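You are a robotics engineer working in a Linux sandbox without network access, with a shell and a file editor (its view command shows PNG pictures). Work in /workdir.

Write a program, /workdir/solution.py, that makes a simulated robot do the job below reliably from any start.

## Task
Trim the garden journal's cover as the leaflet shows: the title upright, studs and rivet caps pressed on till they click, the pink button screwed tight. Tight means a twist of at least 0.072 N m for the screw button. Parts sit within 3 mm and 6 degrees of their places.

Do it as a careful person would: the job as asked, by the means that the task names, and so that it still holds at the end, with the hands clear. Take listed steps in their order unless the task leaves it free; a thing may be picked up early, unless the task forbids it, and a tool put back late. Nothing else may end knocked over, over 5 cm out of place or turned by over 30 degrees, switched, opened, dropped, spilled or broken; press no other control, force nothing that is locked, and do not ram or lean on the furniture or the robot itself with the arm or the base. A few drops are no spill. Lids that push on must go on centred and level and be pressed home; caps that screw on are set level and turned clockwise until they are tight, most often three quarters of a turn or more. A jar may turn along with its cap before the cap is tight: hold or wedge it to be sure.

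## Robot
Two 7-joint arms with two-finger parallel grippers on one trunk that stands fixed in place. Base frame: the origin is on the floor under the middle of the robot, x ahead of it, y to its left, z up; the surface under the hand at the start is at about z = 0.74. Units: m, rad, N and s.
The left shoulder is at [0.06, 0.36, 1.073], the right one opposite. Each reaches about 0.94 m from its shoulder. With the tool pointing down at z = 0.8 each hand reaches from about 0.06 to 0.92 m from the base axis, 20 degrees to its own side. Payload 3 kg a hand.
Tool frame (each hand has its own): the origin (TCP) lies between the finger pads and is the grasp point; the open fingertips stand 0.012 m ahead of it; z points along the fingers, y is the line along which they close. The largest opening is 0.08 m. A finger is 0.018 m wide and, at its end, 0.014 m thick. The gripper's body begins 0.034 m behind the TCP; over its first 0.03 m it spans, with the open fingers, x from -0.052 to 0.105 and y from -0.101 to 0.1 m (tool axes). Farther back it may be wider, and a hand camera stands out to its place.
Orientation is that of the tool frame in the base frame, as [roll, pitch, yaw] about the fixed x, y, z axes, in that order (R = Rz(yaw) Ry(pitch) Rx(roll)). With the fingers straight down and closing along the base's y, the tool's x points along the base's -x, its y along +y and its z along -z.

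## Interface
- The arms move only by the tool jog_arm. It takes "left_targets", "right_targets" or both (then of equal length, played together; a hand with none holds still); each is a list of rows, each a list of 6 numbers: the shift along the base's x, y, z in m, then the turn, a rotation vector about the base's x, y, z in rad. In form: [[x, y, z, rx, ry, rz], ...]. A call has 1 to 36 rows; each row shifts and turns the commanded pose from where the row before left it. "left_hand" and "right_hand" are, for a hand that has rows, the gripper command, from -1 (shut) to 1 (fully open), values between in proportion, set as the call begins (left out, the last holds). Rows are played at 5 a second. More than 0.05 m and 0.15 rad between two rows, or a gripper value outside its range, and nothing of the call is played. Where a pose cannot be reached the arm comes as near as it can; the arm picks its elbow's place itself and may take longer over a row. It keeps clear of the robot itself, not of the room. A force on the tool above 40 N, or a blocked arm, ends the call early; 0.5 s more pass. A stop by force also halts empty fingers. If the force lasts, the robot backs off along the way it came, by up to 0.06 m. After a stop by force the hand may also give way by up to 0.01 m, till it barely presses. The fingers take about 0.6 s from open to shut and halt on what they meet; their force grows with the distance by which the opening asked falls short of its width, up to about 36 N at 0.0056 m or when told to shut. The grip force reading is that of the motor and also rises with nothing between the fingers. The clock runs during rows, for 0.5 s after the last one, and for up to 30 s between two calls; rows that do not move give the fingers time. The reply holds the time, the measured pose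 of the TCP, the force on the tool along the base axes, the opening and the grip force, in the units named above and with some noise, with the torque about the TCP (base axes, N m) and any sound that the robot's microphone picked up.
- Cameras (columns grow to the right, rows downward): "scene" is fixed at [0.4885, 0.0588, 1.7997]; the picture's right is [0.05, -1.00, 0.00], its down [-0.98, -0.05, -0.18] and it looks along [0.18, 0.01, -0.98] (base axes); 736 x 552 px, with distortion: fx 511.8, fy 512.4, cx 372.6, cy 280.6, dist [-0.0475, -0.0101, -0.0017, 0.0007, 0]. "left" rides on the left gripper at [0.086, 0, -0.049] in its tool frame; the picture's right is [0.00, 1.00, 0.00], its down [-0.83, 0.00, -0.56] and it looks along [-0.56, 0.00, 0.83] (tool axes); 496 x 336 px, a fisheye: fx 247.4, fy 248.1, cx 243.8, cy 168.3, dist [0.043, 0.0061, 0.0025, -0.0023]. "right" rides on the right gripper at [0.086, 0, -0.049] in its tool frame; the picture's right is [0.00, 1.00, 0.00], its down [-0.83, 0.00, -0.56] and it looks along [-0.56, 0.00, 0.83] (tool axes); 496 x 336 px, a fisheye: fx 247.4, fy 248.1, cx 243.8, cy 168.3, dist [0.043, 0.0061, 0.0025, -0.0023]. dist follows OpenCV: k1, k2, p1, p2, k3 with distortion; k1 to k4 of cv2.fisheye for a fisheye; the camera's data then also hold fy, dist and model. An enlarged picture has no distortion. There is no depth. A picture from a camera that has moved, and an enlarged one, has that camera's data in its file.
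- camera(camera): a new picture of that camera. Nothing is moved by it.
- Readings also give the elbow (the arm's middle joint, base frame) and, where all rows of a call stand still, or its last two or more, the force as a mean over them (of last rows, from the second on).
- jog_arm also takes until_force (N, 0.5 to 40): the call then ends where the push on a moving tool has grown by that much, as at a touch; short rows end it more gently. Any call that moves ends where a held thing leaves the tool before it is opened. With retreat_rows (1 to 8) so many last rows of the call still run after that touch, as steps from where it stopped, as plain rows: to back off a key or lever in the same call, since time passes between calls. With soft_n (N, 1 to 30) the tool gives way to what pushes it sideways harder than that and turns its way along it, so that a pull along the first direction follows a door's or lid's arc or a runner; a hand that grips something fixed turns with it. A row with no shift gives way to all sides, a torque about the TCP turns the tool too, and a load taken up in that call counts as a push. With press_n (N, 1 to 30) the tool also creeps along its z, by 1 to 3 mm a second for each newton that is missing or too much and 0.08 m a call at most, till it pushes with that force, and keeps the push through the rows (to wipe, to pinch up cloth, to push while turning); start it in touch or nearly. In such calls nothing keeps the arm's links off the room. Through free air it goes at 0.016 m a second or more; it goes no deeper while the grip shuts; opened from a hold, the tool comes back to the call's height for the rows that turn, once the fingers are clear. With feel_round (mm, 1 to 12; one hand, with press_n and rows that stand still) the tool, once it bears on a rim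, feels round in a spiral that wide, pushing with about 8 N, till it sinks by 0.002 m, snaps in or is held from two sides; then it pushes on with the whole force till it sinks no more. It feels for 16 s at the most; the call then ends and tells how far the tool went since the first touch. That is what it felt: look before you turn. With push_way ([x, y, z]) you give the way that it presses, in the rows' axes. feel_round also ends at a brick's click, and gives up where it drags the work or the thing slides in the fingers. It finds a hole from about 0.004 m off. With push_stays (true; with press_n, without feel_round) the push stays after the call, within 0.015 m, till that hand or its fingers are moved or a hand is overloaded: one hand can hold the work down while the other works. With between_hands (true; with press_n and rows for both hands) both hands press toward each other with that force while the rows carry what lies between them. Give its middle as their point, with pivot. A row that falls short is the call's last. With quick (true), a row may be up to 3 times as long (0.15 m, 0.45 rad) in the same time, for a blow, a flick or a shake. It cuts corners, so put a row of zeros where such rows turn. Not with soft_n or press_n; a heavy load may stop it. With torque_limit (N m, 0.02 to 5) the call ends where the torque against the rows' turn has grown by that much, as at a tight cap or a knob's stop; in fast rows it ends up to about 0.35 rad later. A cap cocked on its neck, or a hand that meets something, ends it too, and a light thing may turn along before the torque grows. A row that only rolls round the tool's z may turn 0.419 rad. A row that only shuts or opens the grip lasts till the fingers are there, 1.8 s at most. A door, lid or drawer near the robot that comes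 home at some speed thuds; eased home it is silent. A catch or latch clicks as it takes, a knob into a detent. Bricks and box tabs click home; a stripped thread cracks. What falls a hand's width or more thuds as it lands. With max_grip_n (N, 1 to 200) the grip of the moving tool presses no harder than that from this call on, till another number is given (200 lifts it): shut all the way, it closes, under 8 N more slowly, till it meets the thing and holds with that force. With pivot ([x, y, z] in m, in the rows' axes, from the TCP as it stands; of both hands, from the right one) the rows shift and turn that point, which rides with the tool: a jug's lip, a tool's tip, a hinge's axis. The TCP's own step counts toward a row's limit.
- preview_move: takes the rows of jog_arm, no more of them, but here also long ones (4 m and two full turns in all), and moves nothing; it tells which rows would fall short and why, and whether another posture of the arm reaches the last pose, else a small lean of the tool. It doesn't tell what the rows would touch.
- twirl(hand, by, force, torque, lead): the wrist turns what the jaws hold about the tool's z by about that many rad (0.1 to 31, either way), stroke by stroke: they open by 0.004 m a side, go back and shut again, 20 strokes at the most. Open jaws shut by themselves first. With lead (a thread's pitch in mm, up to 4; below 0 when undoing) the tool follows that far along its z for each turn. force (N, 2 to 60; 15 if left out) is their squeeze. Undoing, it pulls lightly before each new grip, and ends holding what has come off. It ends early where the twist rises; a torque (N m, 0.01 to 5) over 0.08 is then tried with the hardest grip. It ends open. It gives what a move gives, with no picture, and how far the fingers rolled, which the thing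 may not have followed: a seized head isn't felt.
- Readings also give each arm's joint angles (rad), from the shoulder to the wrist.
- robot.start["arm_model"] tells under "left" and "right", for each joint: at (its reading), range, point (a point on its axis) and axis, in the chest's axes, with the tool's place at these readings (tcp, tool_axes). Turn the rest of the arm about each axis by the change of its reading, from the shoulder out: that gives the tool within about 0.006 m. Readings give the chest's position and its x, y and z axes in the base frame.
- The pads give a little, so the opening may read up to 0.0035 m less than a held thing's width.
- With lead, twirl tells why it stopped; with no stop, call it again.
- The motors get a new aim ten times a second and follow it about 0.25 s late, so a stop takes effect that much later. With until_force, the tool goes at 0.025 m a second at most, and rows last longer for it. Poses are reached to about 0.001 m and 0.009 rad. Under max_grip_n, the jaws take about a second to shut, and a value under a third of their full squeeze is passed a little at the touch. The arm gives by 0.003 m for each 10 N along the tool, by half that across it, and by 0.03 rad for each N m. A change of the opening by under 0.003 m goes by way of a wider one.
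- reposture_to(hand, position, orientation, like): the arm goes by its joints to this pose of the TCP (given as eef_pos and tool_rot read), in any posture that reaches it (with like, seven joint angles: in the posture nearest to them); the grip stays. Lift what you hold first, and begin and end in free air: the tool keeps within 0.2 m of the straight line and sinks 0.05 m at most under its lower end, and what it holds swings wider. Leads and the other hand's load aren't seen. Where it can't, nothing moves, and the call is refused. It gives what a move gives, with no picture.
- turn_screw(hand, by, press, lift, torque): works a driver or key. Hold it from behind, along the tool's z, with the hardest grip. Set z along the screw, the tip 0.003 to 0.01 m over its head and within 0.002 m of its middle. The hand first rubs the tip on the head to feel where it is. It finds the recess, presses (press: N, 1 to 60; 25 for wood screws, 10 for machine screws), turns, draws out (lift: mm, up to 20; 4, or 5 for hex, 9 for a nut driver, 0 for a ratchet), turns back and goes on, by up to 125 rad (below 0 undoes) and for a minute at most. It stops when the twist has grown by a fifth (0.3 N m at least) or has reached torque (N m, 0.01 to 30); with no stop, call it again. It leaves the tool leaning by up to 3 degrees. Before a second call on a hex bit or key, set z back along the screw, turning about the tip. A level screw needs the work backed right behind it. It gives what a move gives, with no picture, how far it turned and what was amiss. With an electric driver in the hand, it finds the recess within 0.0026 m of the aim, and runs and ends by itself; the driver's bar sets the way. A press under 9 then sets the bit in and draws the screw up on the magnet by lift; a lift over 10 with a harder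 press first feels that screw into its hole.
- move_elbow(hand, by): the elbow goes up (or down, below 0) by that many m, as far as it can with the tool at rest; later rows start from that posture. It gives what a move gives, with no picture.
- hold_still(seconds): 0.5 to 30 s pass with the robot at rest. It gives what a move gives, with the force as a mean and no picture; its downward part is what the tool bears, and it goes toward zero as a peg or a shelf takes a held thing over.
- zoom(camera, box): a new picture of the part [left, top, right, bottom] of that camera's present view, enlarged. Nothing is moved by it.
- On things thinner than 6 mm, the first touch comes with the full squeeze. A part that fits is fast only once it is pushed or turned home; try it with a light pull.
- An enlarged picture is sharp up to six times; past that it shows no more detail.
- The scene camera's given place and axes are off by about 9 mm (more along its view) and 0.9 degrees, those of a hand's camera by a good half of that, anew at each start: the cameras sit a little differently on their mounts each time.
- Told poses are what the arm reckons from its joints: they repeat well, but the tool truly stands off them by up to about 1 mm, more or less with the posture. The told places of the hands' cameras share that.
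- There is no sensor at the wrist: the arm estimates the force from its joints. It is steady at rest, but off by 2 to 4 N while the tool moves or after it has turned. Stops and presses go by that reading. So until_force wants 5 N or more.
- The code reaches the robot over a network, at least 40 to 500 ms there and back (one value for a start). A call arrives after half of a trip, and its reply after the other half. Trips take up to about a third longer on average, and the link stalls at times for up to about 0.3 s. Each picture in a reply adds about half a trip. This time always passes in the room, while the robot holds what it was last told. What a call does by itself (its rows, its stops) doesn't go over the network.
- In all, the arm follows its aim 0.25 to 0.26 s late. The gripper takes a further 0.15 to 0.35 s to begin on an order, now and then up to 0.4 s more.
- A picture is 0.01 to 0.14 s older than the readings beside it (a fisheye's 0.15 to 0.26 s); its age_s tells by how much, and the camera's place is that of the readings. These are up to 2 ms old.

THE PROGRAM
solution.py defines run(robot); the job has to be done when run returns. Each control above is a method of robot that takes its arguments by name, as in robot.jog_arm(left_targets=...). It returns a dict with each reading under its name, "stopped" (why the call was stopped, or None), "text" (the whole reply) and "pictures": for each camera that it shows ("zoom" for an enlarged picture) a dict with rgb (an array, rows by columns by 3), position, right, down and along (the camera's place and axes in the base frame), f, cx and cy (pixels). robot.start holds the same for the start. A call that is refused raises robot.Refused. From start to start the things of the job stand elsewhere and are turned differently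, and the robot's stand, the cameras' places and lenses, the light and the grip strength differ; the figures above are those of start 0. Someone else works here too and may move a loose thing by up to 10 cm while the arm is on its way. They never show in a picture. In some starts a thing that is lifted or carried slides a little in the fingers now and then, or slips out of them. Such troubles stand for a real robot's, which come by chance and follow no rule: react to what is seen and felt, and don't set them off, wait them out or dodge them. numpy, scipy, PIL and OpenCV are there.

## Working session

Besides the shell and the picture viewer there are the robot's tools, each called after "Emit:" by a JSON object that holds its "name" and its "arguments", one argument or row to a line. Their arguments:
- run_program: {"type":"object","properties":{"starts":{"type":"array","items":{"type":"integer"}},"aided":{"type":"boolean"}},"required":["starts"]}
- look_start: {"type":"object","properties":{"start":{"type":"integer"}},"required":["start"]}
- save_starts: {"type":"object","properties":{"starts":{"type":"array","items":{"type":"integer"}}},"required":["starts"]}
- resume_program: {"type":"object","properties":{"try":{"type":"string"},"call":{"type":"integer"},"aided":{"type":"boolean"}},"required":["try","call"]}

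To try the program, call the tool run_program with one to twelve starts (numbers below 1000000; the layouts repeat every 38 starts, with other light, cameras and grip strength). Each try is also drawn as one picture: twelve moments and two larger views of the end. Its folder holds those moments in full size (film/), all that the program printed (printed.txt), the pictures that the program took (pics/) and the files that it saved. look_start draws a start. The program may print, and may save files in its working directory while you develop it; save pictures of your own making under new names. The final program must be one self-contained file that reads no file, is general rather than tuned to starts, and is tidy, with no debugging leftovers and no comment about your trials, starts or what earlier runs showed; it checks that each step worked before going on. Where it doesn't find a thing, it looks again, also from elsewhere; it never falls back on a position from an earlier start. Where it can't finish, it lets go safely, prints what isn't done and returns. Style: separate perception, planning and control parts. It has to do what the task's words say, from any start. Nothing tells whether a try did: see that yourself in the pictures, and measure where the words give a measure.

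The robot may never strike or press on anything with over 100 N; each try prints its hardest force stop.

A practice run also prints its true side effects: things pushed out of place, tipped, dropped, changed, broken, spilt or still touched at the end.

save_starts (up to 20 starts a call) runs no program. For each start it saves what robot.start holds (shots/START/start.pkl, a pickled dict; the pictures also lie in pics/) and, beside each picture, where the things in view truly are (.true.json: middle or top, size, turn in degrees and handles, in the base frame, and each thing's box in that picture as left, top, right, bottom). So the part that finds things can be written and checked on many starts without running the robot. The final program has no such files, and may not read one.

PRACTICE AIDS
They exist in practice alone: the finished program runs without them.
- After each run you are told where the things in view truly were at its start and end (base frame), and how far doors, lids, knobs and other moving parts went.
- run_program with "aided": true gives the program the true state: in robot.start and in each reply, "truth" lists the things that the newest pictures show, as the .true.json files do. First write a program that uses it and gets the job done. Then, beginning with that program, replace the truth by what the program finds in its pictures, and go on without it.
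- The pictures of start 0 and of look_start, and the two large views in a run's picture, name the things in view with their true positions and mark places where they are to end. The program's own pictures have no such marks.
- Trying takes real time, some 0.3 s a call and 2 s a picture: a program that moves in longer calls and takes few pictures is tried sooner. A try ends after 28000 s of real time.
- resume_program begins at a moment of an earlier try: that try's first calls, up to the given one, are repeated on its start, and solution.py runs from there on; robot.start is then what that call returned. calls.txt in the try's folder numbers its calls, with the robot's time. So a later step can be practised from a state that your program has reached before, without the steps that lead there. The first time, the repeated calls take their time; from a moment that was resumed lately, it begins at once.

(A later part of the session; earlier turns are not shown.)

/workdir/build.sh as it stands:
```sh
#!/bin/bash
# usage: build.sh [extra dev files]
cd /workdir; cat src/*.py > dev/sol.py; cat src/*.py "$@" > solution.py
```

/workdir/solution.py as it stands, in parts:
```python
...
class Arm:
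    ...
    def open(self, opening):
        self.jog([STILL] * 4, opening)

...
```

```bash
cd /workdir && cat src/30_plan.py src/40_control.py
```

```text
# ======================================================================================
# Planning
# ======================================================================================

DOWN = np.diag([-1.0, 1.0, -1.0])                # fingers down, camera on the robot's side
PAD_MIDDLE = np.array([0, 0, 3.5]) * MM
FINGER_GAP = 0.7 * MM                            # the least room under the fingertips
CARRY_HEIGHT = 56 * MM                           # of the TCP above the cover
THREADED = 4.0 * MM                              # a plate is let go at least this far down its post
LEAST_HOLD, FIRM_HOLD = 2 * MM, 3 * MM           # of a part's flank: to lift it, and to press it on
RUN_UP = 5 * MM                                  # a push starts this far from the knob
RELAY_COST = 5.0                                 # costs are such that 1 is like 10 degrees of lean
EASY, HARD = 3.5, 8.5                            # the costs of a grip that can wait, and of one that barely works


@lru_cache(maxsize=8192)
def tool_axes(yaw, lean=0.0, roll=0.0):
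    """A positive lean, about the line of closing, raises the camera."""
    return turn(yaw * UP) @ DOWN @ Rotation.from_euler("YX", [lean, roll]).as_matrix()


def tilt_of(axes):
    """The level rotation vector that takes a downward tool to the tool's direction."""
    return unit(np.array([axes[1, 2], -axes[0, 2], 0])) * np.arccos(np.clip(-axes[2, 2], -1, 1))


@lru_cache(maxsize=64)
def hand_points(narrowest, widest):
    """Points (tool frame) of the fingers as they sweep between two openings, and of the rest of the hand."""
    def filled(step, *spans):
        return box_corners(*(np.linspace(a, b, 1 + int(np.ceil(abs(b - a) / step))) for a, b in spans)) * MM

    inner, outer = narrowest / MM / 2, widest / MM / 2
    finger = np.r_[filled(4.5, (-9, 9), (inner, outer + 14.5), (-5, 12)),
                   filled(6, (-10, 10), (inner + 14, outer + 21), (-14, -20)),
                   filled(6, (-11, 11), (inner + 14, outer + 26), (-22, -28))]
    body = np.r_[filled(8, (-15, 15), (-102, 102), (-34.5, -34.5)), filled(8, (-20, 20), (-102, 102), (-40, -40)),
                 filled(8, (-24, 24), (-102, 102), (-55, -55)), filled(8, (-52, -30), (-16, 16), (-45.5, -80)),
                 filled(10, (30, 88), (-15, 15), (-47, -57)), filled(12, (75, 110), (-15, 15), (-61, -82)),
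                 filled(16, (-32, 32), (-102, 102), (-80, -112)),
                 np.concatenate([lifted(circle(52, corners=20), z) for z in range(-250, -100, 20)]) * MM]
    return np.r_[finger, finger * [1, -1, 1]], body


def headroom(tool, relief, *openings):
    """How far the hand could sink before it meets the relief, with the fingers anywhere between these openings."""
    fingers, body = map(tool.outward, hand_points(round(min(openings), 3), round(max(openings), 3)))
    return min(np.min(fingers[:, 2] - relief.under(fingers, relief.near)),
               np.min(body[:, 2] - relief.under(body, relief.wide)))


class Reach:
    """Which poses one arm's tool can take, and how comfortably."""
    FULL_STRETCH = 0.7175                        # from shoulder to wrist
    WRIST_TO_TOOL, WRIST_OFFSET = 0.207, 0.088
    TWIST_RANGE = 2.75                           # of the last joint, either way
    CROSSING = 0.24                              # how far the hand may go to the other arm's side

    def __init__(self, shoulder):
        self.shoulder = np.array(shoulder)
        self.side = np.sign(shoulder[1])

    def heading(self, point):
        return float(np.arctan2(point[1] - self.shoulder[1], point[0] - self.shoulder[0]))

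    def may_get_to(self, point):
        return flat_distance(point, self.shoulder) < 0.92 and self.side * point[1] > -self.CROSSING

    def easy_yaw(self, point):
        """The tool's yaw with the last joint in the middle of its range."""
        return self.heading(point) - 0.79 * self.side

    def yaw(self, tool):
        """The tool's yaw, within half a turn of the easy one."""
        raw = Pose(tool.at, turn(-tilt_of(tool.axes)) @ tool.axes @ DOWN).yaw
        return self.easy_yaw(tool.at) + wrap(raw - self.easy_yaw(tool.at))

    def stretch(self, tool):
        way = tool.at - self.WRIST_TO_TOOL * tool.axes[:, 2] - self.shoulder
        along = way @ tool.axes[:, 2]
        return float(np.hypot(along, np.sqrt(way @ way - along ** 2) - self.WRIST_OFFSET))

    def cost(self, tool):
        """0 for an easy pose, more for an awkward one, infinite for one that the arm cannot take."""
        stretch = self.stretch(tool)
        if not 0.26 < stretch < self.FULL_STRETCH or self.side * tool.at[1] < -self.CROSSING:
            return np.inf
        twist = abs(self.yaw(tool) - self.easy_yaw(tool.at))
        if twist > self.TWIST_RANGE:
            return np.inf
        return max(0, stretch - 0.69) / 0.015 + 0.1 * twist ** 2 + 3 * max(0, -self.side * tool.at[1])

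    def drawn_in(self, tool, relief, opening=FULL_OPENING):
        """The nearest pose toward the shoulder, or above it, that is within reach and in free air."""
        inward = unit((self.shoulder - tool.at) * [1, 1, 0])
        for _ in range(100):
            if self.stretch(tool) > self.FULL_STRETCH:
                tool = tool.moved(4 * MM * inward)
            elif headroom(tool, relief, opening) < 12 * MM:
                tool = tool.moved(3 * MM * (inward + UP))
            else:
                break
        return tool

    def path(self, start, goal, relief, opening):
        """Poses from one pose in free air to another, with the last joint kept in its range."""
        ends = np.array([[*pose.at, *tilt_of(pose.axes), self.yaw(pose)] for pose in (start, goal)])
        change = ends[1] - ends[0]
        count = int(max(np.linalg.norm(change[:3]) / 0.035, np.linalg.norm(change[3:]) / 0.13)) + 1
        return [self.drawn_in(Pose(way[:3], turn(way[3:6]) @ tool_axes(way[6])), relief, opening)
                for way in np.linspace(*ends, count + 1)[1:-1]] + [goal]


# ---------------------------------------------------------------- where to look from

def viewpoint(reach, mount, point, relief, yaw, lean, distance):
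    """A tool pose with the camera aimed at a point, as nearly as the arm's reach and the relief allow."""
    axes = tool_axes(yaw, lean)
    return reach.drawn_in(Pose(point - axes @ mount.outward(distance * UP), axes), relief)


def close_viewpoints(reach, mount, point, relief, yaw, height):
    """Tool poses at about a height, and near a yaw, that see a point freely from different sides."""
    sights = []
    for lean, swing in product((0, 20 * DEG, 35 * DEG), (0, 50, -50, 100, -100, 150, -150, 200, -200, 250, -250)):
        if abs(yaw + swing * DEG - reach.easy_yaw(point)) > reach.TWIST_RANGE - 0.1:
            continue
        axes = tool_axes(yaw + swing * DEG, lean)
        distance = (point[2] - height - axes[2] @ mount.at) / (axes[2] @ mount.axes[:, 2])
        tool = viewpoint(reach, mount, point, relief, yaw + swing * DEG, lean, max(distance, 0.15))
        eye = tool @ mount
        sight = unit(point - eye.at)
        if (sight @ eye.axes[:, 2] > np.cos(18 * DEG) and not relief.hides(point - 8 * MM * UP, eye.at)
                and all(sight @ other < np.cos(18 * DEG) for other in sights)):
            sights.append(sight)
            yield tool
    yield viewpoint(reach, mount, point, relief, reach.heading(point), 0.4, 0.22)


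# ---------------------------------------------------------------- how to grip and where to let go

@dataclass
class Grip:
    """A pose at which one arm's fingers close on a part, or open from it."""
    reach: Reach
    cost: float
    tool: Pose
    opening: float


def cheapest(grips):
    return min((grip for grip in grips if grip and grip.cost < np.inf), key=lambda grip: grip.cost, default=None)


def grip_frame(part):
    """The part's pose; for a round one turned about its axis so that y is level and x points downhill."""
    if part.kind.symmetry:
        return part.pose
    if part.pose.tilt < 15 * DEG and part.kind.is_knob:
        return Pose.level(part.middle - part.kind.middle)
    axis = part.pose.axes[:, 2]
    return Pose(part.pose.at, turn(np.arctan2(axis[1], axis[0]) * UP) @ turn([0, part.pose.tilt, 0]))


def spins(kind):
    """The turns about its axis that leave a part the same."""
    return np.arange(0, 2 * np.pi - DEG, kind.symmetry or 10 * DEG)


def hold_on(kind, held):
    """How much of a held part's flank the pads cover."""
    return FINGERTIP - held.outward(kind.waist)[2] + kind.waist[2] - abs(held.axes[1, 2]) * kind.width / 2


@lru_cache(maxsize=None)
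def ways_to_grip(kind):
    """Cost, yaw, lean and roll against the part, and the part's place across and between the pads; cheapest first.

    A knob that stands off the middle is swept there by the closing fingers, which lengthens the reach.
    """
    yaws = (0, 180) if kind.symmetry > 4 else (0,)
    leans = {*range(-180, 180, 5), *np.arange(2.5, 25, 5)}
    farthest = (FULL_OPENING - kind.width) / MM / 2 - 3
    rolls, sweeps = ((0,), np.linspace(-farthest, farthest, 5)) if kind.is_knob else (range(-12, 13, 2), (0,))
    return sorted((max(lean / 10, -lean / 8) + abs(roll) / 3 + abs(across) / 10 + 2 * bool(sweep) + abs(sweep) / 30,
                   yaw * DEG, lean * DEG, roll * DEG, across * MM, sweep * MM)
                  for yaw, lean, roll, across, sweep in product(yaws, leans, rolls, (0, -4, 4), sweeps))


def grip_at(reach, part, relief, axes, across, sweep):
    """The grip with these tool axes that goes as deep as is useful and as the relief allows, or None."""
    kind = part.kind
    waist = part.pose.outward(kind.waist)
    depth = kind.waist[2] - 2.3 * MM if kind.is_knob and part.pose.tilt < 1 else 6.5 * MM
    deepest = Pose(waist - axes @ [across, sweep, FINGERTIP - depth], axes)
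    if axes[2, 2] > -np.cos(51 * DEG) or abs(axes[2, 1]) > 0.35 or reach.stretch(deepest) > 0.722:
        return None
    ground_error = relief.under(waist) - part.corners[:, 2].min()
    ground_error *= abs(ground_error) < 3 * MM
    options = []
    for play, gap, crowding in ((14 * MM, 2.3 * MM, 0), (14 * MM, 0.5 * MM, 1), (6 * MM, 2.3 * MM, 1), (6 * MM, 0.5 * MM, 2)):
        opening = min(kind.width + play + 2 * abs(sweep), FULL_OPENING)
        tool = deepest.moved(max(0, gap - ground_error - headroom(deepest, relief, kind.width, opening)) * UP)
        hold = hold_on(kind, tool.inverse() @ part.pose)
        if hold > LEAST_HOLD:
            options.append(Grip(reach, reach.cost(tool) + crowding + max(0, 5.5 - hold / MM) ** 2 / 3, tool, opening))
    return cheapest(options)


def release(reach, kind, tool, relief, fall):
    """Letting go at a tool pose, or as little above it as the relief allows if that is less than `fall`."""
    cost = reach.cost(tool)
    if cost == np.inf:
        return None
    options = []
    for play, crowding in ((10 * MM, 0), (5 * MM, 0.7)):
        short = max(0, FINGER_GAP - headroom(tool, relief, kind.width, kind.width + play))
        if short <= fall:
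            options.append(Grip(reach, cost + crowding + 0.2 * short / MM, tool.moved(short * UP), kind.width + play))
    return cheapest(options)


def placing(reach, place, held, journal, relief, slack=0.0, near=None):
    """How to put a held part in its place, or at most `slack` short of it. Of equal ways, the nearest to a pose."""
    kind = place.kind
    fall = (0 if kind.is_knob else place.rise - THREADED) + slack
    options = []
    for spin in spins(kind):
        tool = journal @ place.pose @ Pose.level(np.zeros(3), spin) @ held.inverse()
        option = release(reach, kind, tool, relief, fall) if tool.axes[2, 2] < -np.cos(31 * DEG) else None
        if option and near:
            option.cost += abs(reach.yaw(tool) - reach.yaw(near)) / (30 * DEG)
        options.append(option)
    return cheapest(options)


def hand_over(reach, point, relief, opening):
    """The most upright pose with the middle between the fingertips at a point."""
    options = []
    for yaw, lean in product(range(0, 360, 10), range(0, 21, 4)):
        axes = tool_axes(yaw * DEG, lean * DEG)
        tool = Pose(point - FINGERTIP * axes[:, 2], axes)
        if reach.cost(tool) < np.inf and headroom(tool, relief, opening) > MM:
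            options.append(Grip(reach, reach.cost(tool) + lean, tool, opening))
    return cheapest(options)


def best_grip(reaches, part, places, scene, dearest=np.inf):
    """The grip, by either arm, that brings a part to one of the places most easily, directly or by way of the table."""
    kind, best = part.kind, None
    relief, *reliefs = (scene.relief(pick=part, place=place) for place in (None, *places))
    reaches = [reach for reach in reaches if reach.may_get_to(part.middle)]
    for (cost, yaw, lean, roll, across, sweep), reach in product(ways_to_grip(kind), reaches):
        if cost >= dearest:
            break
        if abs(abs(lean) - part.pose.tilt) > 50 * DEG:
            continue
        grip = cheapest(grip_at(reach, part, relief, part.pose.axes @ tool_axes(yaw + spin, lean, roll), across, sweep)
                        for spin in spins(kind))
        if not grip or cost + grip.cost >= dearest:
            continue
        if places:
            held = grip.tool.inverse() @ part.pose
            firm = not kind.is_knob or hold_on(kind, held) > FIRM_HOLD + 0.5 * MM
            direct = firm and cheapest(placing(reach, place, held, scene.journal, at_place)
                                       for place, at_place in zip(places, reliefs))
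            cost += direct.cost if direct else RELAY_COST
        if cost + grip.cost < dearest:
            best = replace(grip, cost=cost + grip.cost)
            dearest = best.cost
    return best


def free_spots(scene, kind, near):
    """Spots on the bare table that both arms reach, the roomiest and nearest first."""
    relief = scene.relief()
    room = relief.room_over(scene.table)
    spots = level_grid((0.42, -0.16), (0.67, 0.17), scene.table, 0.02).reshape(-1, 3)
    spare = np.minimum(relief.under(spots, room) - kind.shape.radius, 75 * MM)
    return spots[np.argsort(np.linalg.norm(spots - near, axis=1) + np.abs(spots[:, 1]) - 10 * spare)]


def setting_down(reach, kind, held, spot_on_table, relief, yaw):
    """How to put a held part on the table as nearly upright, and as near to a yaw, as the hand can."""
    options = []
    for tool_yaw, lean in product(range(0, 360, 20), np.arange(-35, 51, 2.5)):
        turned = Pose(np.zeros(3), tool_axes(tool_yaw * DEG, lean * DEG))
        part = Thing(kind, turned @ held)
        tool = turned.moved(spot_on_table - [*part.middle[:2], part.corners[:, 2].min()])
        option = release(reach, kind, tool, relief, 12 * MM)
        if option:
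            tilt = part.pose.tilt / DEG
            option.cost += (tilt if tilt < 45 else 45 + abs(tilt - 90)) + (2 * abs(wrap(part.pose.yaw - yaw, kind.symmetry or 1e-6)))
        options.append(option)
    return cheapest(options)


# ---------------------------------------------------------------- pushing a knob into reach

def pusher_grip(reaches, frame, relief):
    """A slanting grip on one end of the label frame, which makes it stand out like a long finger."""
    ends = [frame.pose @ Pose.level(FRAME.waist, spin) for spin in spins(FRAME)]
    for lean in (55, 50, 45):
        slanting = Pose(np.array([36 * MM, 0, 0]), tool_axes(0, lean * DEG)) @ Pose.level([4 * MM, 0, -6 * MM])
        grip = cheapest(release(reach, FRAME, end @ slanting, relief, 8 * MM) for reach in reaches for end in ends)
        if grip:
            return grip
    return None


def stroke(reach, held, knob, slide, relief):
    """The tool pose at which the side of the held frame's tip meets a knob, to take it along by `slide`; or None."""
    way = unit(slide)
    outline = held.outward(np.concatenate([lifted(FRAME.shape.rim, z) for z in (0, FRAME.shape.height)]))
    options = []
    for side, lean, roll in product((1, -1), range(-5, 31, 5), (0, 8, 16)):
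        axes = turn(roll * DEG * np.cross(UP, way)) @ tool_axes(np.arctan2(way[1], way[0]) + side * np.pi / 2, lean * DEG)
        points = outline @ axes.T
        tip = points[points[:, 2] < points[:, 2].min() + 6 * MM]
        contact = tip[tip @ way > np.max(tip @ way) - 1.5 * MM].mean(axis=0)
        tool = Pose(knob.pose.at - knob.kind.shape.radius * way - [*contact[:2], tip[:, 2].min()], axes)
        along = [tool.moved(shift) for shift in np.linspace(-RUN_UP * way, slide, 4)]
        cost = max(reach.cost(pose) for pose in along)
        if cost < np.inf:
            swept = np.concatenate([pose.outward(outline) for pose in along])
            rise = max(np.max(relief.under(swept) - swept[:, 2]) + MM,
                       3 * MM - min(headroom(pose, relief, FRAME.width) for pose in along))
            if rise < knob.kind.waist[2]:
                options.append(Grip(reach, cost + roll / 16 + rise / MM, tool.moved(rise * UP), FRAME.width))
    return cheapest(options)


def push_route(reaches, reach, held, knob, scene):
    """The spots by which the fewest short strokes take a knob to where it can be gripped; empty if there are none."""
    relief = scene.relief(pick=knob)
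    room = relief.room_over(scene.table)
    least_room = min(knob.kind.shape.radius + MM, relief.under(knob.middle, room))
    others = replace(scene, things=[thing for thing in scene.things if thing is not knob])
    routes, visited = [(knob, [])], set()
    for here, route in routes:
        for slide in lifted(circle(25 * MM, corners=24), 0):
            there = replace(knob, pose=here.pose.moved(slide))
            cell = tuple(np.round(there.middle / (12 * MM)))
            if (cell not in visited and relief.under(np.linspace(here.middle, there.middle), room).min() >= least_room
                    and stroke(reach, held, here, slide, relief)):
                visited.add(cell)
                routes.append((there, route + [there.pose.at]))
                if best_grip(reaches, there, [], others, HARD - 1.5):
                    return routes[-1][1]
    return []


# ======================================================================================
# Control
# ======================================================================================

STILL = [0.0] * 6
TOUCH = 7.0                                      # N: the push that ends a guarded move


class Setback(Exception):
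    """A step did not go as planned."""


class Arm:
    """One arm with its gripper and camera."""

    def __init__(self, robot, side):
        self.robot, self.side = robot, side
        self.clicks = 0
        self.take(robot.start)
        self.camera = Camera(robot.start["pictures"][side], self.tool)
        chest = Pose(np.array(robot.start["chest position"]), np.transpose(robot.start["chest axes"]))
        self.reach = Reach(chest.outward(robot.start["arm_model"][side]["point"][0]))

    def take(self, reply):
        """Keep the readings of a reply, and count the parts heard to click on, less those that pop off."""
        if f"{self.side}_eef_pos" in reply:
            self.tool = Pose(np.array(reply[f"{self.side}_eef_pos"]),
                             Rotation.from_euler("xyz", reply[f"{self.side}_tool_rot"]).as_matrix())
            self.opening = reply[f"{self.side}_opening"]
        heard = " ".join(line for line in (reply.get("text") or "").splitlines() if line.startswith("heard"))
        self.clicks += heard.count("snap") + heard.count("click") - heard.count("pop")
        return reply

    def jog(self, rows, opening=None, **options):
        """Play rows. Returns why the motion ended early, or None."""
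        if opening is not None:
            options[f"{self.side}_hand"] = float(np.clip(2 * opening / FULL_OPENING - 1, -1, 1))
        for first in range(0, len(rows), 36):
            options[f"{self.side}_targets"] = [[float(value) for value in row] for row in rows[first:first + 36]]
            stopped = self.take(self.robot.jog_arm(**options))["stopped"]
            if stopped:
                return stopped
        return None

    def follow(self, poses, stride=45 * MM, **options):
        """Go through the poses in straight lines and come to rest. The arm's aim moves in whole mm."""
        rows, last = [], self.tool
        for pose in poses:
            shift, rotation = np.round(pose.at - last.at, 3), turn_between(last.axes, pose.axes)
            count = int(max(np.linalg.norm(shift) / stride, np.linalg.norm(rotation) / 0.145)) + 1
            rows += [np.r_[shift, rotation] / count] * count
            last = last.moved(shift, rotation)
        return self.jog(rows + [STILL] * 2, **options)

    def move(self, *poses, **options):
        """Go through free air."""
        stopped = self.follow(poses, **options)
        if stopped:
            raise Setback(stopped)

    def settle(self, goal):
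        """Go to a nearby pose as exactly as the arm can."""
        for _ in range(3):
            if (np.abs(goal.at - self.tool.at).max() < 0.6 * MM
                    and np.linalg.norm(turn_between(self.tool.axes, goal.axes)) < 0.6 * DEG):
                return
            self.move(goal, stride=15 * MM)
        if np.linalg.norm(goal.at - self.tool.at) > 2 * MM:
            raise Setback("the arm does not reach the pose")

    def feel_to(self, height, stride=3 * MM):
        """Go straight up or down to a height, or till the tool twice meets something. Returns the way left."""
        for _ in range(2):
            way = height - self.tool.at[2]
            gently = [way + short for short in np.arange(5, 0, -1) * MM if way + short < 0]
            if not self.follow([self.tool.moved(step * UP) for step in (*gently, way)], stride, until_force=TOUCH):
                break
        return abs(self.tool.at[2] - height)

    def press(self, force, **options):
        """Push straight down."""
        return self.jog([STILL] * 8, press_n=force, push_way=[0, 0, -1], **options)

    def open(self, opening):
        self.jog([STILL] * 4, opening)

    def twirl(self, angle, torque):
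        """Turn what stands between the fingers as a screw. Returns whether it reached the torque."""
        reply = self.take(self.robot.twirl(hand=self.side, by=angle, torque=torque, lead=float(np.copysign(0.7, angle))))
        return "rose to the torque" in (reply["stopped"] or "")

    def holds(self, kind):
        return abs(self.opening - (kind.width - MM)) < 3 * MM

    def look(self, point=None, radius=np.inf, load=()):
        """A view of what lies within a radius of a point, or the widest view that there is."""
        target = self.camera.mount.outward(UP) if point is None else self.tool.inward(point)
        box = self.camera.box_round(target, max(0.17, np.arctan2(radius, np.linalg.norm(target - self.camera.mount.at))))
        reply = self.take(self.robot.zoom(camera=self.side, box=box))
        return View(reply["pictures"]["zoom"], self.camera, self.tool, self.opening, load)
```

```bash
cd /workdir && cat src/50_job.py
```

```text
# ======================================================================================
# The job
# ======================================================================================

TRIES_PER_PART = 8
LIGHT_PRESS, FIRM_PRESS = 12.0, 25.0             # N, on caps and studs
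TIGHT = 0.11                                     # N m, with a margin over the 0.072 that is asked for


class Job:
    def __init__(self, robot):
        self.robot = robot
        self.arms = [Arm(robot, "left"), Arm(robot, "right")]
        self.reaches = {arm.reach: arm for arm in self.arms}
        self.arm = None                          # the arm at work; the other one is parked
        self.scene = None
        self.journals = {}                       # the journal's pose as each arm reckons it
        self.load = None                         # the part in the hand, with its pose in the tool frame
        self.earlier_clicks = 0                  # those heard before the present part was taken up

    @property
    def clicks(self):
        return sum(arm.clicks for arm in self.arms)

    @property
    def clicked(self):
        return self.clicks > self.earlier_clicks

    # ------------------------------------------------------------ getting about

    def relief(self):
        return self.scene.relief() if self.scene else Relief(TABLE_GUESS)

    @property
    def carry_height(self):
        return (self.scene.table if self.scene else TABLE_GUESS) + COVER_HEIGHT + CARRY_HEIGHT

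    def above(self, tool):
        """The pose raised so far that the hand and its load clear everything on the table."""
        lowest = tool.outward(self.load.corners)[:, 2].min() + 20 * MM if self.load else np.inf
        return tool.moved(max(0, self.carry_height - min(tool.at[2], lowest)) * UP)

    def travel(self, goal, opening=None):
        """Rise to the carrying height and go through free air to a pose, or to that height above it."""
        arm, start = self.arm, self.above(self.arm.tool)
        path = arm.reach.path(start, self.above(goal), self.relief(), max(opening or 0, arm.opening))
        if opening is not None and start.at[2] > arm.tool.at[2] + 5 * MM:
            arm.move(start)
        arm.move(start, *path, opening=opening)

    def park(self):
        self.travel(Pose(self.arm.reach.shoulder + [0.32, 0.17 * self.arm.reach.side, -0.05], DOWN))

    def use(self, arm):
        if self.arm not in (arm, None):
            self.park()
        self.arm = arm
        if arm in self.journals:
            self.scene.journal = self.journals[arm]

    def nearer_arm(self, point):
        return min(self.arms, key=lambda arm: flat_distance(arm.reach.shoulder, point))

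    def overlook(self, point, swing=0.0, distance=0.33):
        """A wide view from well above a point."""
        arm = self.arm
        self.travel(viewpoint(arm.reach, arm.camera.mount, np.array(point), self.relief(),
                              arm.reach.heading(point) + swing * arm.reach.side, 0.4, distance), FULL_OPENING)
        return arm.look()

    def close_views(self, thing, yaw):
        """Go to one viewpoint of a thing after another. Yields whether enough of them have been visited."""
        arm = self.arm
        tools = list(islice(close_viewpoints(arm.reach, arm.camera.mount, thing.corners.mean(axis=0),
                                             self.scene.relief(pick=thing), yaw, self.carry_height), 3))
        for tool in tools:
            self.travel(tool, FULL_OPENING)
            yield tool is not tools[0] or len(tools) == 1

    def look_at(self, thing):
        middle = (thing.corners.min(axis=0) + thing.corners.max(axis=0)) / 2
        return self.arm.look(middle, np.linalg.norm(thing.corners - middle, axis=1).max() + 12 * MM)

    # ------------------------------------------------------------ learning the table

    def survey(self):
        """Look over the table with both hands, calibrate their cameras and find everything."""
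        views = []
        self.use(self.arms[1])
        for arm in self.arms:
            self.use(arm)
            side = arm.reach.side
            overviews = [self.overlook((x, 0.05 + side * y, TABLE_GUESS)) for x, y in ((0.55, 0.26), (0.76, 0.28), (0.72, 0))]
            arm.camera.table_tones = np.median(np.concatenate([view.tones[view.clear > 0] for view in overviews]), axis=0)
            views += overviews + self.calibrate(overviews)
        self.scene.leaflet = find_leaflet(views, self.scene.table)
        self.scene.scan(views, (*HOLDERS, *PLATES, *KNOBS))

    def calibrate(self, overviews):
        """Calibrate the working arm's camera. Returns the views of the journal that it took for that."""
        arm = self.arm
        for attempt in range(4):
            journal = self.scene.journal if self.journals else find_journal(overviews, TABLE_GUESS)
            if journal is None:
                overviews = [self.overlook((0.6 + 0.05 * attempt, y, TABLE_GUESS), -0.4 * attempt) for y in (0.3, 0.1, -0.1)]
                continue
            self.scene = Scene(journal, find_leaflet(overviews, TABLE_GUESS))
            views = []
            for swing, lean in ((-2.3, 0.3), (-1.2, 0.0), (1.1, 0.0), (0.0, 0.1)):
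                yaw = arm.reach.heading(journal.at) + (swing + 0.15 * attempt) * arm.reach.side
                self.travel(viewpoint(arm.reach, arm.camera.mount, journal.at, self.relief(), yaw, lean, 0.21), FULL_OPENING)
                views.append(arm.look(journal.outward(COVER_MIDDLE), 0.12))
            self.travel(arm.tool.moved([-0.15, 0.03 * attempt * arm.reach.side, 0]), 30 * MM)
            journal = calibrate(arm.look(arm.tool.outward(PAD_MIDDLE), 36 * MM), views, journal)
            if journal:
                self.journals[arm] = self.scene.journal = journal
                return views
        raise Setback(f"the {arm.side} camera does not find the journal's posts")

    def search(self, kind, near):
        """Look for a missing part, first where it was last known and then all over the table."""
        scene = self.scene
        spots = sorted(level_grid((0.45, -0.4), (0.86, 0.51), scene.table, 0.2).reshape(-1, 3),
                       key=lambda point: flat_distance(point, near))
        near = np.array([*np.clip(near[:2], (0.45, -0.5), (0.86, 0.5)), scene.table])
        for point, swing in [(near, 0), (near, -2.4), *product(spots, [0]), *product(spots, [-2.4])]:
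            if self.arm.reach.side * point[1] < -0.1:
                self.use(next(arm for arm in self.arms if arm is not self.arm))
            view = self.overlook(point, swing, 0.27)
            scene.scan([view], (*HOLDERS, *KNOBS))
            scene.scan([view], [kind], (0, PEG_SHOULDER - 4 * MM, COVER_HEIGHT + 4 * MM))
            if not scene.lacks(kind):
                return

    def find(self, kind):
        """The loose parts of a kind; any that are missing are looked for."""
        if self.scene.lacks(kind):
            self.search(kind, self.arm.tool.at)
        if not self.scene.all_of(kind):
            raise Setback(f"no {kind.name} is to be found")
        return self.scene.all_of(kind)

    def examine(self, part, yaw):
        """Look at a loose part closely and return it as it is now."""
        scene, kind = self.scene, part.kind
        views = []
        for enough in self.close_views(part, yaw):
            if not views:
                wide = self.arm.look()
                scene.forget(part)
                scene.scan([wide], KNOBS)
                seen = scene.sightings(wide, kind, part.middle[2] - kind.middle[2] - scene.table, 4 * MM)
                part = nearest(seen, part.middle, kind.shape.radius + 15 * MM) or part
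                scene.forget(part)
            views.append(self.look_at(part))
            found = measure(views, part) if enough else None
            if found:
                found.pose = grip_frame(found)
                scene.note(found)
                return found
        raise Setback(f"the {kind.name} is not where it was seen")

    def go_to(self, part, plan):
        """Bring the better arm to a part and look closely. Returns the part and what grip `plan` gives for it."""
        grip = plan(part)
        for _ in range(2):
            reach = grip.reach if grip else self.nearer_arm(part.middle).reach
            self.use(self.reaches[reach])
            part = self.examine(part, reach.yaw(grip.tool) if grip else reach.heading(part.middle))
            grip = plan(part)
            if grip is None or grip.reach is reach:
                break
        return part, grip

    # ------------------------------------------------------------ handling a part

    def pick(self, part, grip):
        if grip is None:
            raise Setback(f"no hand can grip the {part.kind.name}")
        self.use(self.reaches[grip.reach])
        arm, kind = self.arm, part.kind
        self.travel(grip.tool, grip.opening)
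        arm.settle(grip.tool.moved((np.ptp(part.corners[:, 2]) + 14 * MM) * UP))
        spare = hold_on(kind, grip.tool.inverse() @ part.pose) - FIRM_HOLD
        beyond = 3 * MM if abs(spare) < MM else 0       # a shallow grip goes on down to the touch
        if arm.feel_to(grip.tool.at[2] - beyond, 5 * MM) > beyond + max(spare, 1.5 * MM):
            raise Setback("the hand met something beside the part")
        arm.open(0)
        self.scene.forget(part)
        held = arm.tool.inverse() @ part.pose
        if not arm.holds(kind) or arm.feel_to(arm.tool.at[2] + 14 * MM, 4 * MM) > 4 * MM or not arm.holds(kind):
            self.let_go(grip.opening)
            raise Setback("the part did not come up with the fingers")
        self.load = Thing(kind, held.moved([0, -held.outward(kind.waist)[1], 0]))

    def let_go(self, opening):
        self.arm.open(opening)
        self.load = None
        self.arm.move(self.arm.tool.moved(15 * MM * UP), self.above(self.arm.tool), stride=15 * MM)

    def check_load(self):
        """Measure how the part lies in the fingers now."""
        arm, kind = self.arm, self.load.kind
        if not arm.holds(kind):
            raise Setback("the part has left the fingers")
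        held = measure_in_hand(self.look_at(Thing(kind, arm.tool @ self.load.pose)), kind, self.load.pose)
        if held is None:
            raise Setback("the part does not lie in the fingers as it should")
        return held

    def set_down(self):
        """Put the held part on a free spot of the table, to be gripped anew."""
        arm, scene, kind = self.arm, self.scene, self.load.kind
        relief = scene.relief()
        plans = (setting_down(arm.reach, kind, self.load.pose, point, relief, scene.journal.yaw - np.pi / 2)
                 for point in free_spots(scene, kind, arm.tool.at)[::4])
        plan = next(filter(None, plans), None)
        if plan is None:
            raise Setback("there is no room to put the part down")
        self.travel(plan.tool)
        arm.move(plan.tool.moved(25 * MM * UP), stride=25 * MM)
        if arm.feel_to(plan.tool.at[2], 5 * MM) > 7 * MM:
            raise Setback("something stands where the part was to be put down")
        scene.note(Thing(kind, Pose.level([*arm.tool.outward(self.load.middle)[:2], scene.table],
                                          (arm.tool @ self.load.pose).yaw)))
        self.let_go(plan.opening)

    def line_up(self, place, plan, relief):
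        """Bring the held part exactly over its posts. Returns the final plan and the part's pose in the hand."""
        arm, scene = self.arm, self.scene
        self.travel(plan.tool)
        view = arm.look(load=[self.load.corners])
        self.journals[arm] = scene.journal = refine_journal(view, scene.journal, scene.bare_posts, 4 * MM,
                                                            np.array([1.5 * MM, 1.5 * MM, 0.15 * MM, 0.3 * DEG]))[0]
        held = self.load.pose
        for measured in range(5):
            plan = placing(arm.reach, place, held, scene.journal, relief, 2 * MM, plan.tool)
            if plan is None:
                raise Setback("the part cannot be fitted as it lies in the fingers")
            lowest = Thing(place.kind, plan.tool @ held).corners[:, 2].min()
            over = plan.tool.moved((scene.journal.at[2] + place.seat + place.rise + 5 * MM - lowest) * UP)
            shift, rotation = over.at - arm.tool.at, turn_between(arm.tool.axes, over.axes)
            if np.linalg.norm(rotation) > 12 * DEG:
                self.travel(over)
            arm.settle(over)
            if measured and np.linalg.norm(shift) < 2 * MM and np.linalg.norm(rotation) < 2 * DEG:
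                return plan, held
            held = self.check_load()
        raise Setback("the part keeps shifting in the fingers")

    def height_over_seat(self, place, held):
        return (self.arm.tool @ held).at[2] - self.scene.journal.at[2] - place.seat

    def thread_on(self, place, plan, held):
        """Lower the held part over its posts, feeling round for them if it catches on their tips."""
        arm = self.arm
        if arm.feel_to(plan.tool.at[2]) > 1.2 * MM and self.height_over_seat(place, held) > place.rise - 2.5 * MM:
            arm.press(10, feel_round=3)
            if not self.clicked and self.height_over_seat(place, self.check_load()) > place.rise - 2 * MM:
                raise Setback("the part does not go onto its post")

    def put_on(self, places):
        """Put the held part on one of the places and return that, or put it down for another grip."""
        arm, scene, kind = self.arm, self.scene, self.load.kind
        reliefs = {place: scene.relief(place=place) for place in places}
        plans = {place: placing(arm.reach, place, self.load.pose, scene.journal, reliefs[place], slack=MM)
                 for place in places}
        if not any(plans.values()) or (kind.is_knob and hold_on(kind, self.load.pose) < FIRM_HOLD):
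            return self.set_down()
        place = min((place for place in places if plans[place]), key=lambda place: plans[place].cost)
        plan, held = self.line_up(place, plans[place], reliefs[place])
        self.thread_on(place, plan, held)
        if kind in SNAP_ONS and not self.clicked:
            arm.press(LIGHT_PRESS)
            if not self.clicked:
                arm.press(1.5 * LIGHT_PRESS, feel_round=2)
        self.let_go(plan.opening)
        return place

    # ------------------------------------------------------------ making a part fast

    def over_knob(self, place, height, opening):
        """Go over a knob in its place. Returns the nearly upright pose with the fingertips at a height over its seat."""
        arm, seat = self.arm, (self.scene.journal @ place.pose).at
        plan = hand_over(arm.reach, seat + height * UP, self.scene.relief(place=place), opening)
        if plan is None:
            raise Setback("the hand cannot get over the part")
        self.travel(plan.tool, opening)
        arm.settle(plan.tool.moved((place.kind.shape.height + place.play + 2 * MM - height) * UP))
        return plan.tool

    def press_from_above(self, place):
        self.arm.feel_to(self.over_knob(place, place.kind.shape.height, 0).at[2])
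        self.arm.press(FIRM_PRESS)
        self.let_go(0)

    def screw_tight(self, place, afresh):
        """Turn the button till the twist is there; `afresh` first undoes it, in case that it sits askew."""
        arm, opening = self.arm, BUTTON.width + 12 * MM
        tool = self.over_knob(place, 4.5 * MM, opening)
        if arm.feel_to(tool.at[2]) > 3 * MM:
            raise Setback("the fingers do not get round the button")
        if afresh:
            arm.twirl(-3 * np.pi, 2 * TIGHT)
            arm.open(opening)
        for _ in range(6):
            arm.settle(Pose(tool.at, turn(tilt_of(tool.axes) - tilt_of(arm.tool.axes)) @ arm.tool.axes))
            if arm.twirl(4 * np.pi, TIGHT) and arm.twirl(1.0, TIGHT):
                return self.let_go(opening)
        raise Setback("the button does not come tight")

    def sits_home(self, place):
        """Look whether a part sits in its place, all the way down."""
        expected, views = Thing(place.kind, self.scene.journal @ place.pose), []
        for enough in self.close_views(expected, self.arm.reach.yaw(self.arm.tool)):
            views.append(self.look_at(expected))
            found = measure(views, expected) if enough else None
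            if found and self.scene.is_on(found, place, 2 * MM):
                return True
        return False

    def make_fast(self, place):
        """Finish the work on a part that has been put on its place, and check it."""
        kind = place.kind
        if kind is BUTTON:
            for afresh in (False, True):
                self.screw_tight(place, afresh)
                if self.sits_home(place):
                    return
        elif kind.is_knob:
            if not self.clicked:
                self.press_from_above(place)
            if self.clicked or self.sits_home(place):
                return
        elif self.sits_home(place):
            return
        raise Setback("the part does not sit in its place")

    def press_again(self):
        """Go over the caps and studs, the latest first, while there are fewer clicks than parts."""
        pressed = [place for place in self.scene.fitted if place.kind in SNAP_ONS]
        for place in reversed(pressed):
            if self.clicks < len(pressed):
                self.use(self.nearer_arm((self.scene.journal @ place.pose).at))
                self.press_from_above(place)
        return True

    # ------------------------------------------------------------ the course of the job

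    def push_to(self, knob, goal):
        """Push a knob to a spot with the held frame. Returns the knob as it is afterwards."""
        arm, scene, slide = self.arm, self.scene, (goal - knob.pose.at) * [1, 1, 0]
        plan = stroke(arm.reach, self.load.pose, knob, slide, scene.relief(pick=knob))
        if plan is None:
            return knob
        run_up = RUN_UP * unit(slide)
        self.travel(plan.tool.moved(-run_up))
        arm.settle(plan.tool.moved(20 * MM * UP - run_up))
        if arm.feel_to(plan.tool.at[2], 5 * MM) < 3 * MM:
            arm.follow([arm.tool.moved(run_up + slide)], 4 * MM, until_force=TOUCH)
        arm.move(arm.tool.moved(-run_up), self.above(arm.tool.moved(-slide)), stride=15 * MM)
        scene.forget(knob)
        seen = scene.sightings(arm.look(load=[self.load.corners]), knob.kind, 0)
        knob = nearest(seen, goal, 40 * MM) or replace(knob, pose=knob.pose.moved(slide))
        scene.note(knob)
        return knob

    def push_into_reach(self, knob):
        """Push a knob that no hand can grip to where one can, with the label frame as a long finger."""
        scene = self.scene
        self.pick(*self.go_to(self.find(FRAME)[0],
                              lambda frame: pusher_grip(self.reaches, frame, scene.relief(pick=frame))))
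        for _ in range(5):
            for goal in push_route(self.reaches, self.arm.reach, self.load.pose, knob, scene):
                knob = self.push_to(knob, goal)
                if flat_distance(knob.middle, goal) > 8 * MM:
                    break
            if best_grip(self.reaches, knob, [], scene, HARD):
                break
        self.set_down()

    def bring_nearer(self):
        """Move one knob that will be awkward to grip later. Returns whether there is none left."""
        scene = self.scene
        trimmed = replace(scene, fitted=[place for stage in STAGES for place in stage])
        awkward = [knob for knob in scene.all_of(*KNOBS) if not best_grip(self.reaches, knob, [], trimmed, EASY)]
        if not awkward:
            return True
        grips = {knob: best_grip(self.reaches, knob, [], scene) for knob in awkward}
        knob = min(awkward, key=lambda knob: grips[knob].cost if grips[knob] else np.inf)
        knob, grip = self.go_to(knob, partial(best_grip, self.reaches, places=[], scene=scene))
        if grip:
            self.pick(knob, grip)
            self.set_down()
        else:
            self.push_into_reach(knob)
        return False

    def fit_next(self, stage):
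        """Take one part of a stage a step nearer to its place. Returns whether the stage is done."""
        scene = self.scene
        places = [place for place in stage if place not in scene.fitted]
        plan = partial(best_grip, self.reaches, places=places, scene=scene)
        parts = sorted(self.find(stage[0].kind), key=lambda part: (part.middle[2] < scene.journal.at[2], part.middle[1]))
        part, grip = self.go_to(next(filter(plan, parts), parts[0]), plan)
        self.earlier_clicks = self.clicks
        place = next((place for place in places if scene.is_on(part, place, place.play)), None)
        if place is None:
            self.pick(part, grip)
            place = self.put_on(places)
        if place:
            scene.forget(part)
            try:
                self.make_fast(place)
            except Setback:
                scene.note(Thing(place.kind, scene.journal @ place.pose))
                raise
            scene.fitted.append(place)
        return all(place in scene.fitted for place in stage)

    def recover(self):
        """After a setback: get the hand clear, look at what lies under it, and empty it."""
        arm = self.arm
        arm.jog([STILL] * 3)
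        if self.load and arm.opening < 3 * MM:
            self.load = None
        arm.feel_to(self.above(arm.tool).at[2], 5 * MM)
        self.scene.scan([arm.look(load=[self.load.corners] if self.load else [])], (*HOLDERS, *KNOBS))
        if self.load:
            self.set_down()

    def persist(self, step, tries):
        """Repeat a step till it is done, recovering from each setback. Returns whether it got done."""
        set_back = False
        for _ in range(tries):
            try:
                if set_back or self.load:
                    self.recover()
                set_back = False
                if step():
                    return True
            except (Setback, self.robot.Refused) as setback:
                print(f"Setback: {setback}.")
                set_back = True
        return False

    def stand_clear(self):
        """Put down whatever the hand still holds and take it away."""
        if not self.persist(lambda: not self.load, 3):
            self.arm.feel_to(self.scene.table, 5 * MM)
            self.let_go(self.arm.opening + 10 * MM)
        self.park()

    def work(self):
        self.survey()
        self.persist(self.bring_nearer, 2 * TRIES_PER_PART)
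        for stage in STAGES:
            if not self.persist(partial(self.fit_next, stage), TRIES_PER_PART * len(stage)):
                return
            if stage[0].kind in SNAP_ONS:
                self.persist(self.press_again, 2)

    def run(self):
        for part_of_job in (self.work, self.stand_clear):
            try:
                part_of_job()
            except (Setback, self.robot.Refused) as setback:
                print(f"Stopped: {setback}.")
        fitted = self.scene.fitted if self.scene else []
        missing = [place.name for stage in STAGES for place in stage if place not in fitted]
        print("Not done: " + "; ".join(missing) if missing else "The cover is trimmed.")


def run(robot):
    Job(robot).run()
```

```bash
cd /workdir && for f in ed trace drop sm cl rp replay; do echo "### $f"; cat dev/$f.py; done
```

```text
### ed
def sub(f,*pairs):
    p='/workdir/src/'+f; s=open(p).read()
    for a,b in zip(pairs[::2],pairs[1::2]):
        assert s.count(a)==1,(f,s.count(a),a[:80]); s=s.replace(a,b)
    open(p,'w').write(s)
def between(f,a,b,new):
    p='/workdir/src/'+f; s=open(p).read(); assert s.count(a)==1,(f,s.count(a),a); i=s.index(a); j=s.index(b,i+1) if b else len(s)
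    open(p,'w').write(s[:i]+new+s[j:])
### trace


# ---- dev tracing
import pickle, time, sys, traceback
_T=open('trace.txt','w',buffering=1); _LOG=[]; _ST={'clock':0,'n':0,'truth':[]}
np.set_printoptions(precision=1,suppress=True,linewidth=220)
def _f(x):
    if isinstance(x,Pose): return f"P{x.at*1e3} y{x.yaw/DEG:.1f} t{x.tilt/DEG:.1f}"
    if isinstance(x,Thing): return f"<{x.kind.name.split()[-1]} {_f(x.pose)} s{x.score:.2f}>"
    if isinstance(x,Fit): return f"<fit {_f(x.pose)} s{x.support:.2f} v{x.in_view:.2f}>"
    if isinstance(x,Grip): return f"<grip c{x.cost:.1f} {_f(x.tool)} o{x.opening*1e3:.0f}>"
    if isinstance(x,(Kind,Place)): return x.name
    if isinstance(x,Arm): return x.side
    if isinstance(x,(list,tuple)): return '['+' '.join(filter(None,map(_f,x)))+']'
    if isinstance(x,(bool,np.bool_,str)) or x is None: return str(x)[:90]
    if isinstance(x,(float,int,np.floating)): return f"{x:.4g}"
    return ''
def _say(*a): print(f"{_ST['n']:3d} {_ST['clock']:5.0f}",*a,file=_T)
def _wrap(owner,name,args=False,pre=False):
    get=(lambda:owner[name]) if isinstance(owner,dict) else (lambda:getattr(owner,name)); fn=get()
    def w(*a,**k):
        if pre: _say('>',name,_f(a[-1:] if name=='pick' else a))
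        r=fn(*a,**k)
        if name=='refine_journal':
            if a[3]<.01: _say('  journal',_f(r[0]),len(r[1]))
        elif name=='best_grip': pass
        elif name=='sits_home' and r: pass
        elif not pre: _say(' ',name,_f(a) if args else '',k or '','->',_f(r),(f"@{a[0].tool.at*1e3} F{_ST.get(a[0].side)}" if isinstance(a[0],Arm) else ''),_near(r,a))
        return r
    owner.__setitem__(name,w) if isinstance(owner,dict) else setattr(owner,name,w)
def _near(r,a):
    if isinstance(r,Pose) and isinstance(a[0],View) and isinstance(a[1],Kind): r=Thing(a[1],a[0].tool@r)
    if not isinstance(r,Thing): return ''
    c=[t for t in _ST['truth'] if t['name']==r.kind.name]
    if not c: return ''
    m=r.pose.outward(r.kind.middle+[0.0254*(r.kind is KEY),0,0]); t=min(c,key=lambda t:np.linalg.norm(t['centre']-m))
    return f"ERR {(m-t['centre'])*1e3} yaw {wrap(r.pose.yaw-t['yaw']*DEG,r.kind.symmetry or 1e-6)/DEG:.1f} tilt {r.pose.tilt/DEG:.0f}/{t['tilt']}"
class _Robot:
    def __init__(s,r): s.r=r; s.start=r.start; s.Refused=r.Refused; _LOG.append(('start',{},r.start))
    def __getattr__(s,n):
        def call(**k):
            r=('HOOK' in globals() and HOOK(s,n,k)) or getattr(s.r,n)(**k); _ST['n']+=1; _ST['clock']=r.get('clock') or _ST['clock']; _ST['truth']=r.get('truth') or _ST['truth']
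            for side in ('left','right'): _ST[side]=r.get(side+'_ft_force',_ST.get(side))
            q=dict(r); q['pictures']={c:{**p,'rgb':cv2.imencode('.png',p['rgb'],[cv2.IMWRITE_PNG_COMPRESSION,1])[1]} for c,p in (r.get('pictures') or {}).items()}
            _LOG.append((n,k,q))
            for l in r['text'].split('\n'):
                if l.startswith(('heard','stopped','fingers rolled','the left tool','the right tool')) or 'reach' in l: _say('      !',l[:130])
            return r
        return call
for _n in ('measure','measure_in_hand','refine_journal','best_grip','calibrate','find_journal'): _wrap(globals(),_n)
for _n in ('search','pick','set_down','line_up','screw_tight','use','examine','push_into_reach','press_from_above'):
    if hasattr(Job,_n): _wrap(Job,_n,pre=True)
for _n in ('feel_to','press','twirl'): _wrap(Arm,_n,True)
_wrap(Job,'sits_home'); _wrap(Job,'push_to')
_survey=Job.survey
def _s(self):
    _ST['job']=self; _survey(self); _say('things',*map(_f,self.scene.things))
Job.survey=_s
_init=Setback.__init__
def _i(self,*a):
    _say('SETBACK',*a); Exception.__init__(self,*a); _ST['sb']=_ST.get('sb',0)+1
    if _ST['sb']>globals().get('MAXSB',6): raise SystemExit
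Setback.__init__=_i
_run=run
def run(robot):
    try: _run(_Robot(robot))
    finally:
        _say('cpu',time.process_time()); pickle.dump(_LOG,open('log.pkl','wb'))
### drop


# ---- dev: injected drops
import random
MAXSB=25
_DROP={'seen':None,'n':0,'rng':None}
DROP_P={CARD:.6,FRAME:.5,KEY:.6,ROSETTE:.4,BEZEL:.4,CAP:.3,STUD:.2,BUTTON:.5}
def HOOK(s,n,k):
    job=_ST.get('job')
    if n!='jog_arm' or not job or not job.load or job.load is _DROP['seen']: return
    side=job.arm.side; rows=k[side+'_targets']
    if np.abs(np.array(rows)[:,:2]).sum()<.04: return
    _DROP['seen']=job.load; rng=_DROP['rng']=_DROP['rng'] or random.Random(str(s.start['left_eef_pos']))
    kind=job.load.kind; times=_DROP.get(kind,0)
    if rng.random()>DROP_P[kind] or times>=(2 if kind in SNAP_ONS else 1): return
    _DROP[kind]=times+1
    w=job.arm.opening; i=rng.randint(0,max(0,len(rows)-6))
    if i: s.r.jog_arm(**{side+'_targets':rows[:i]})
    r=s.r.jog_arm(**{side+'_targets':rows[i:i+5],side+'_hand':min(1,2*(w+.012)/.08-1)}); heard=[l for l in r['text'].split('\n') if l.startswith('heard')]
    r=dict(s.r.jog_arm(**{side+'_targets':[STILL]*3,side+'_hand':-1}))
    r['stopped']='DROPPED '+kind.name; _say('INJECT',kind.name,heard,np.array(r[side+'_eef_pos'])*1e3); _DROP['kind']=kind
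    return r
_rec=Job.recover
def _r(self):
    _rec(self); kind=_DROP.pop('kind',None)
    if kind:
        t=self.robot.r.camera(camera='scene').get('truth') or []
        t=sorted([x for x in t+_ST['truth'] if x['name']==kind.name],key=lambda x:(-round(x['tilt']/10),flat_distance(x['centre'],self.arm.tool.at)))[:1]
        _say('LANDED',*[(np.array(x['centre'])*1e3,x['yaw'],x['tilt']) for x in t])
Job.recover=_r
### sm
"""summary of traced runs: python3 dev/sm.py 019"""
import sys,glob,re
for d in sorted(glob.glob(f'/workdir/runs/{sys.argv[1]}_*'),key=lambda d:int(d.split('start')[1])):
    try: L=open(d+'/trace.txt').read().splitlines()
    except OSError: print(d,'no trace'); continue
    P=open(d+'/printed.txt').read().strip().splitlines()
    print('==',d.split('/')[-1],'snaps',sum('snap' in l for l in L),'picks',sum('> pick' in l for l in L),' '.join(L[-1].split()[:4])[:22],'|',P[-1][:70] if P else '')
    for l in L:
        if re.search('SETBACK(?! DROP| stopped)|INJECT|LANDED|> search|> set_down|feel_round|> push|> press_from|heard: (?!snap)|passed its|left the|reach|blocked',l): print('   ',re.sub(' +',' ',l)[:120])
### cl
"""calls of a traced run: python3 dev/cl.py 021_start7 376 386"""
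import pickle,sys,numpy as np
np.set_printoptions(precision=1,suppress=True,linewidth=200)
L=pickle.load(open(f'/workdir/runs/{sys.argv[1]}/log.pkl','rb'))
for a,b in zip(sys.argv[2::2],sys.argv[3::2]):
  for n in range(int(a),int(b)+1):
    name,k,r=L[n]; s=k.get('hand') or k.get('camera') or next(x for x in('left','right') if x+'_targets' in k)
    rows=np.array(k.get(s+'_targets',np.zeros((0,6))))
    if s+'_eef_pos' not in r or name=='zoom': print(n,name); continue
    print(n,name[:3],len(rows),rows[:,:3].sum(0)*1e3,{a:(round(b,2) if isinstance(b,float) else b) for a,b in k.items() if 'targets' not in a and a!='push_way'},'@',np.array(r[s+'_eef_pos'])*1e3,np.degrees(r[s+'_tool_rot']),'F',r[s+'_ft_force'],'o',round(r[s+'_opening']*1e3,1),'|'.join(l[:70] for l in r['text'].split('\n') if l.startswith(('heard','stopped'))))
  print()
### rp
from ld import *
import glob,os
K.update({k.name:k for k in HOLDERS})
class Run:
    """views and truth of a traced run; view(n) is call n"""
    def __init__(s,name):
        s.dir=glob.glob(f'/workdir/runs/{name}')[0]; s.L=pickle.load(open(s.dir+'/log.pkl','rb')); s.start=s.L[0][2]; s.n=0; s.Refused=KeyError
        s.job=Job(s); f=s.dir+'/cal.pkl'
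        if not os.path.exists(f):
            s.job.survey(); pickle.dump(([(a.camera.mount.at,a.camera.mount.axes,a.camera.table_tones,s.job.journals[a].at,s.job.journals[a].axes) for a in s.job.arms],s.job.scene.leaflet),open(f,'wb'))
        c,leaf=pickle.load(open(f,'rb'))
        for a,x in zip(s.job.arms,c): a.camera.mount=Pose(*x[:2]); a.camera.table_tones=x[2]; s.job.journals[a]=Pose(*x[3:5])
        s.scene=Scene(s.job.journals[s.job.arms[0]],leaf); s.arms={a.side:a for a in s.job.arms}
    def reply(s,n):
        r=dict(s.L[n][2]); r['pictures']={c:{**p,'rgb':cv2.imdecode(p['rgb'],1)} for c,p in r['pictures'].items()}; return r
    def __getattr__(s,name):
        def call(**k):
            s.n+=1; assert s.L[s.n][0]==name,(s.n,name); return s.reply(s.n)
        return call
    def zooms(s,a=0,b=99999): return [n for n in range(a,min(b+1,len(s.L))) if s.L[n][0]=='zoom']
    def view(s,n):
        a=s.arms[s.L[n][1]['camera']]; a.take(next(s.L[m][2] for m in range(n,-1,-1) if 'left_eef_pos' in s.L[m][2])); r=s.reply(n); v=View(r['pictures']['zoom'],a.camera,a.tool,a.opening); v.truth=r.get('truth'); v.n=n; return v
def show(ims,cols=4,scale=.6): mont([i.rgb if isinstance(i,View) else i for i in ims],'/workdir/v/a.png',cols,scale)
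### replay
"""replay a traced run through the current code up to call n: R=replay('020_start12',336); R.job"""
from rp import *
class Done(BaseException): pass
class Rep(Run):
    def __init__(s,name,upto):
        s.dir=glob.glob(f'/workdir/runs/{name}')[0]; s.L=pickle.load(open(s.dir+'/log.pkl','rb')); s.start=s.L[0][2]; s.n=0; s.Refused=KeyError; s.upto=upto
        s.job=Job(s); s.arms={a.side:a for a in s.job.arms}
        try: s.job.work()
        except Done: pass
        s.scene=s.job.scene
    def __getattr__(s,name):
        def call(**k):
            if s.n>=s.upto: raise Done
            s.n+=1; assert s.L[s.n][0]==name,(s.n,name); return s.reply(s.n)
        return call
```

```bash
cd /workdir && echo "MAXSB=30" > dev/many.py && ./build.sh dev/trace.py dev/many.py && python3 -c "import ast;ast.parse(open('solution.py').read())" && nproc && free -g && df -h . | tail -1
```

```text
2
               total        used        free      shared  buff/cache   available
Mem:               3           0           3           0           0           3
Swap:              0           0           0
/dev/vda        252G  5.0G   77G   7% /
```

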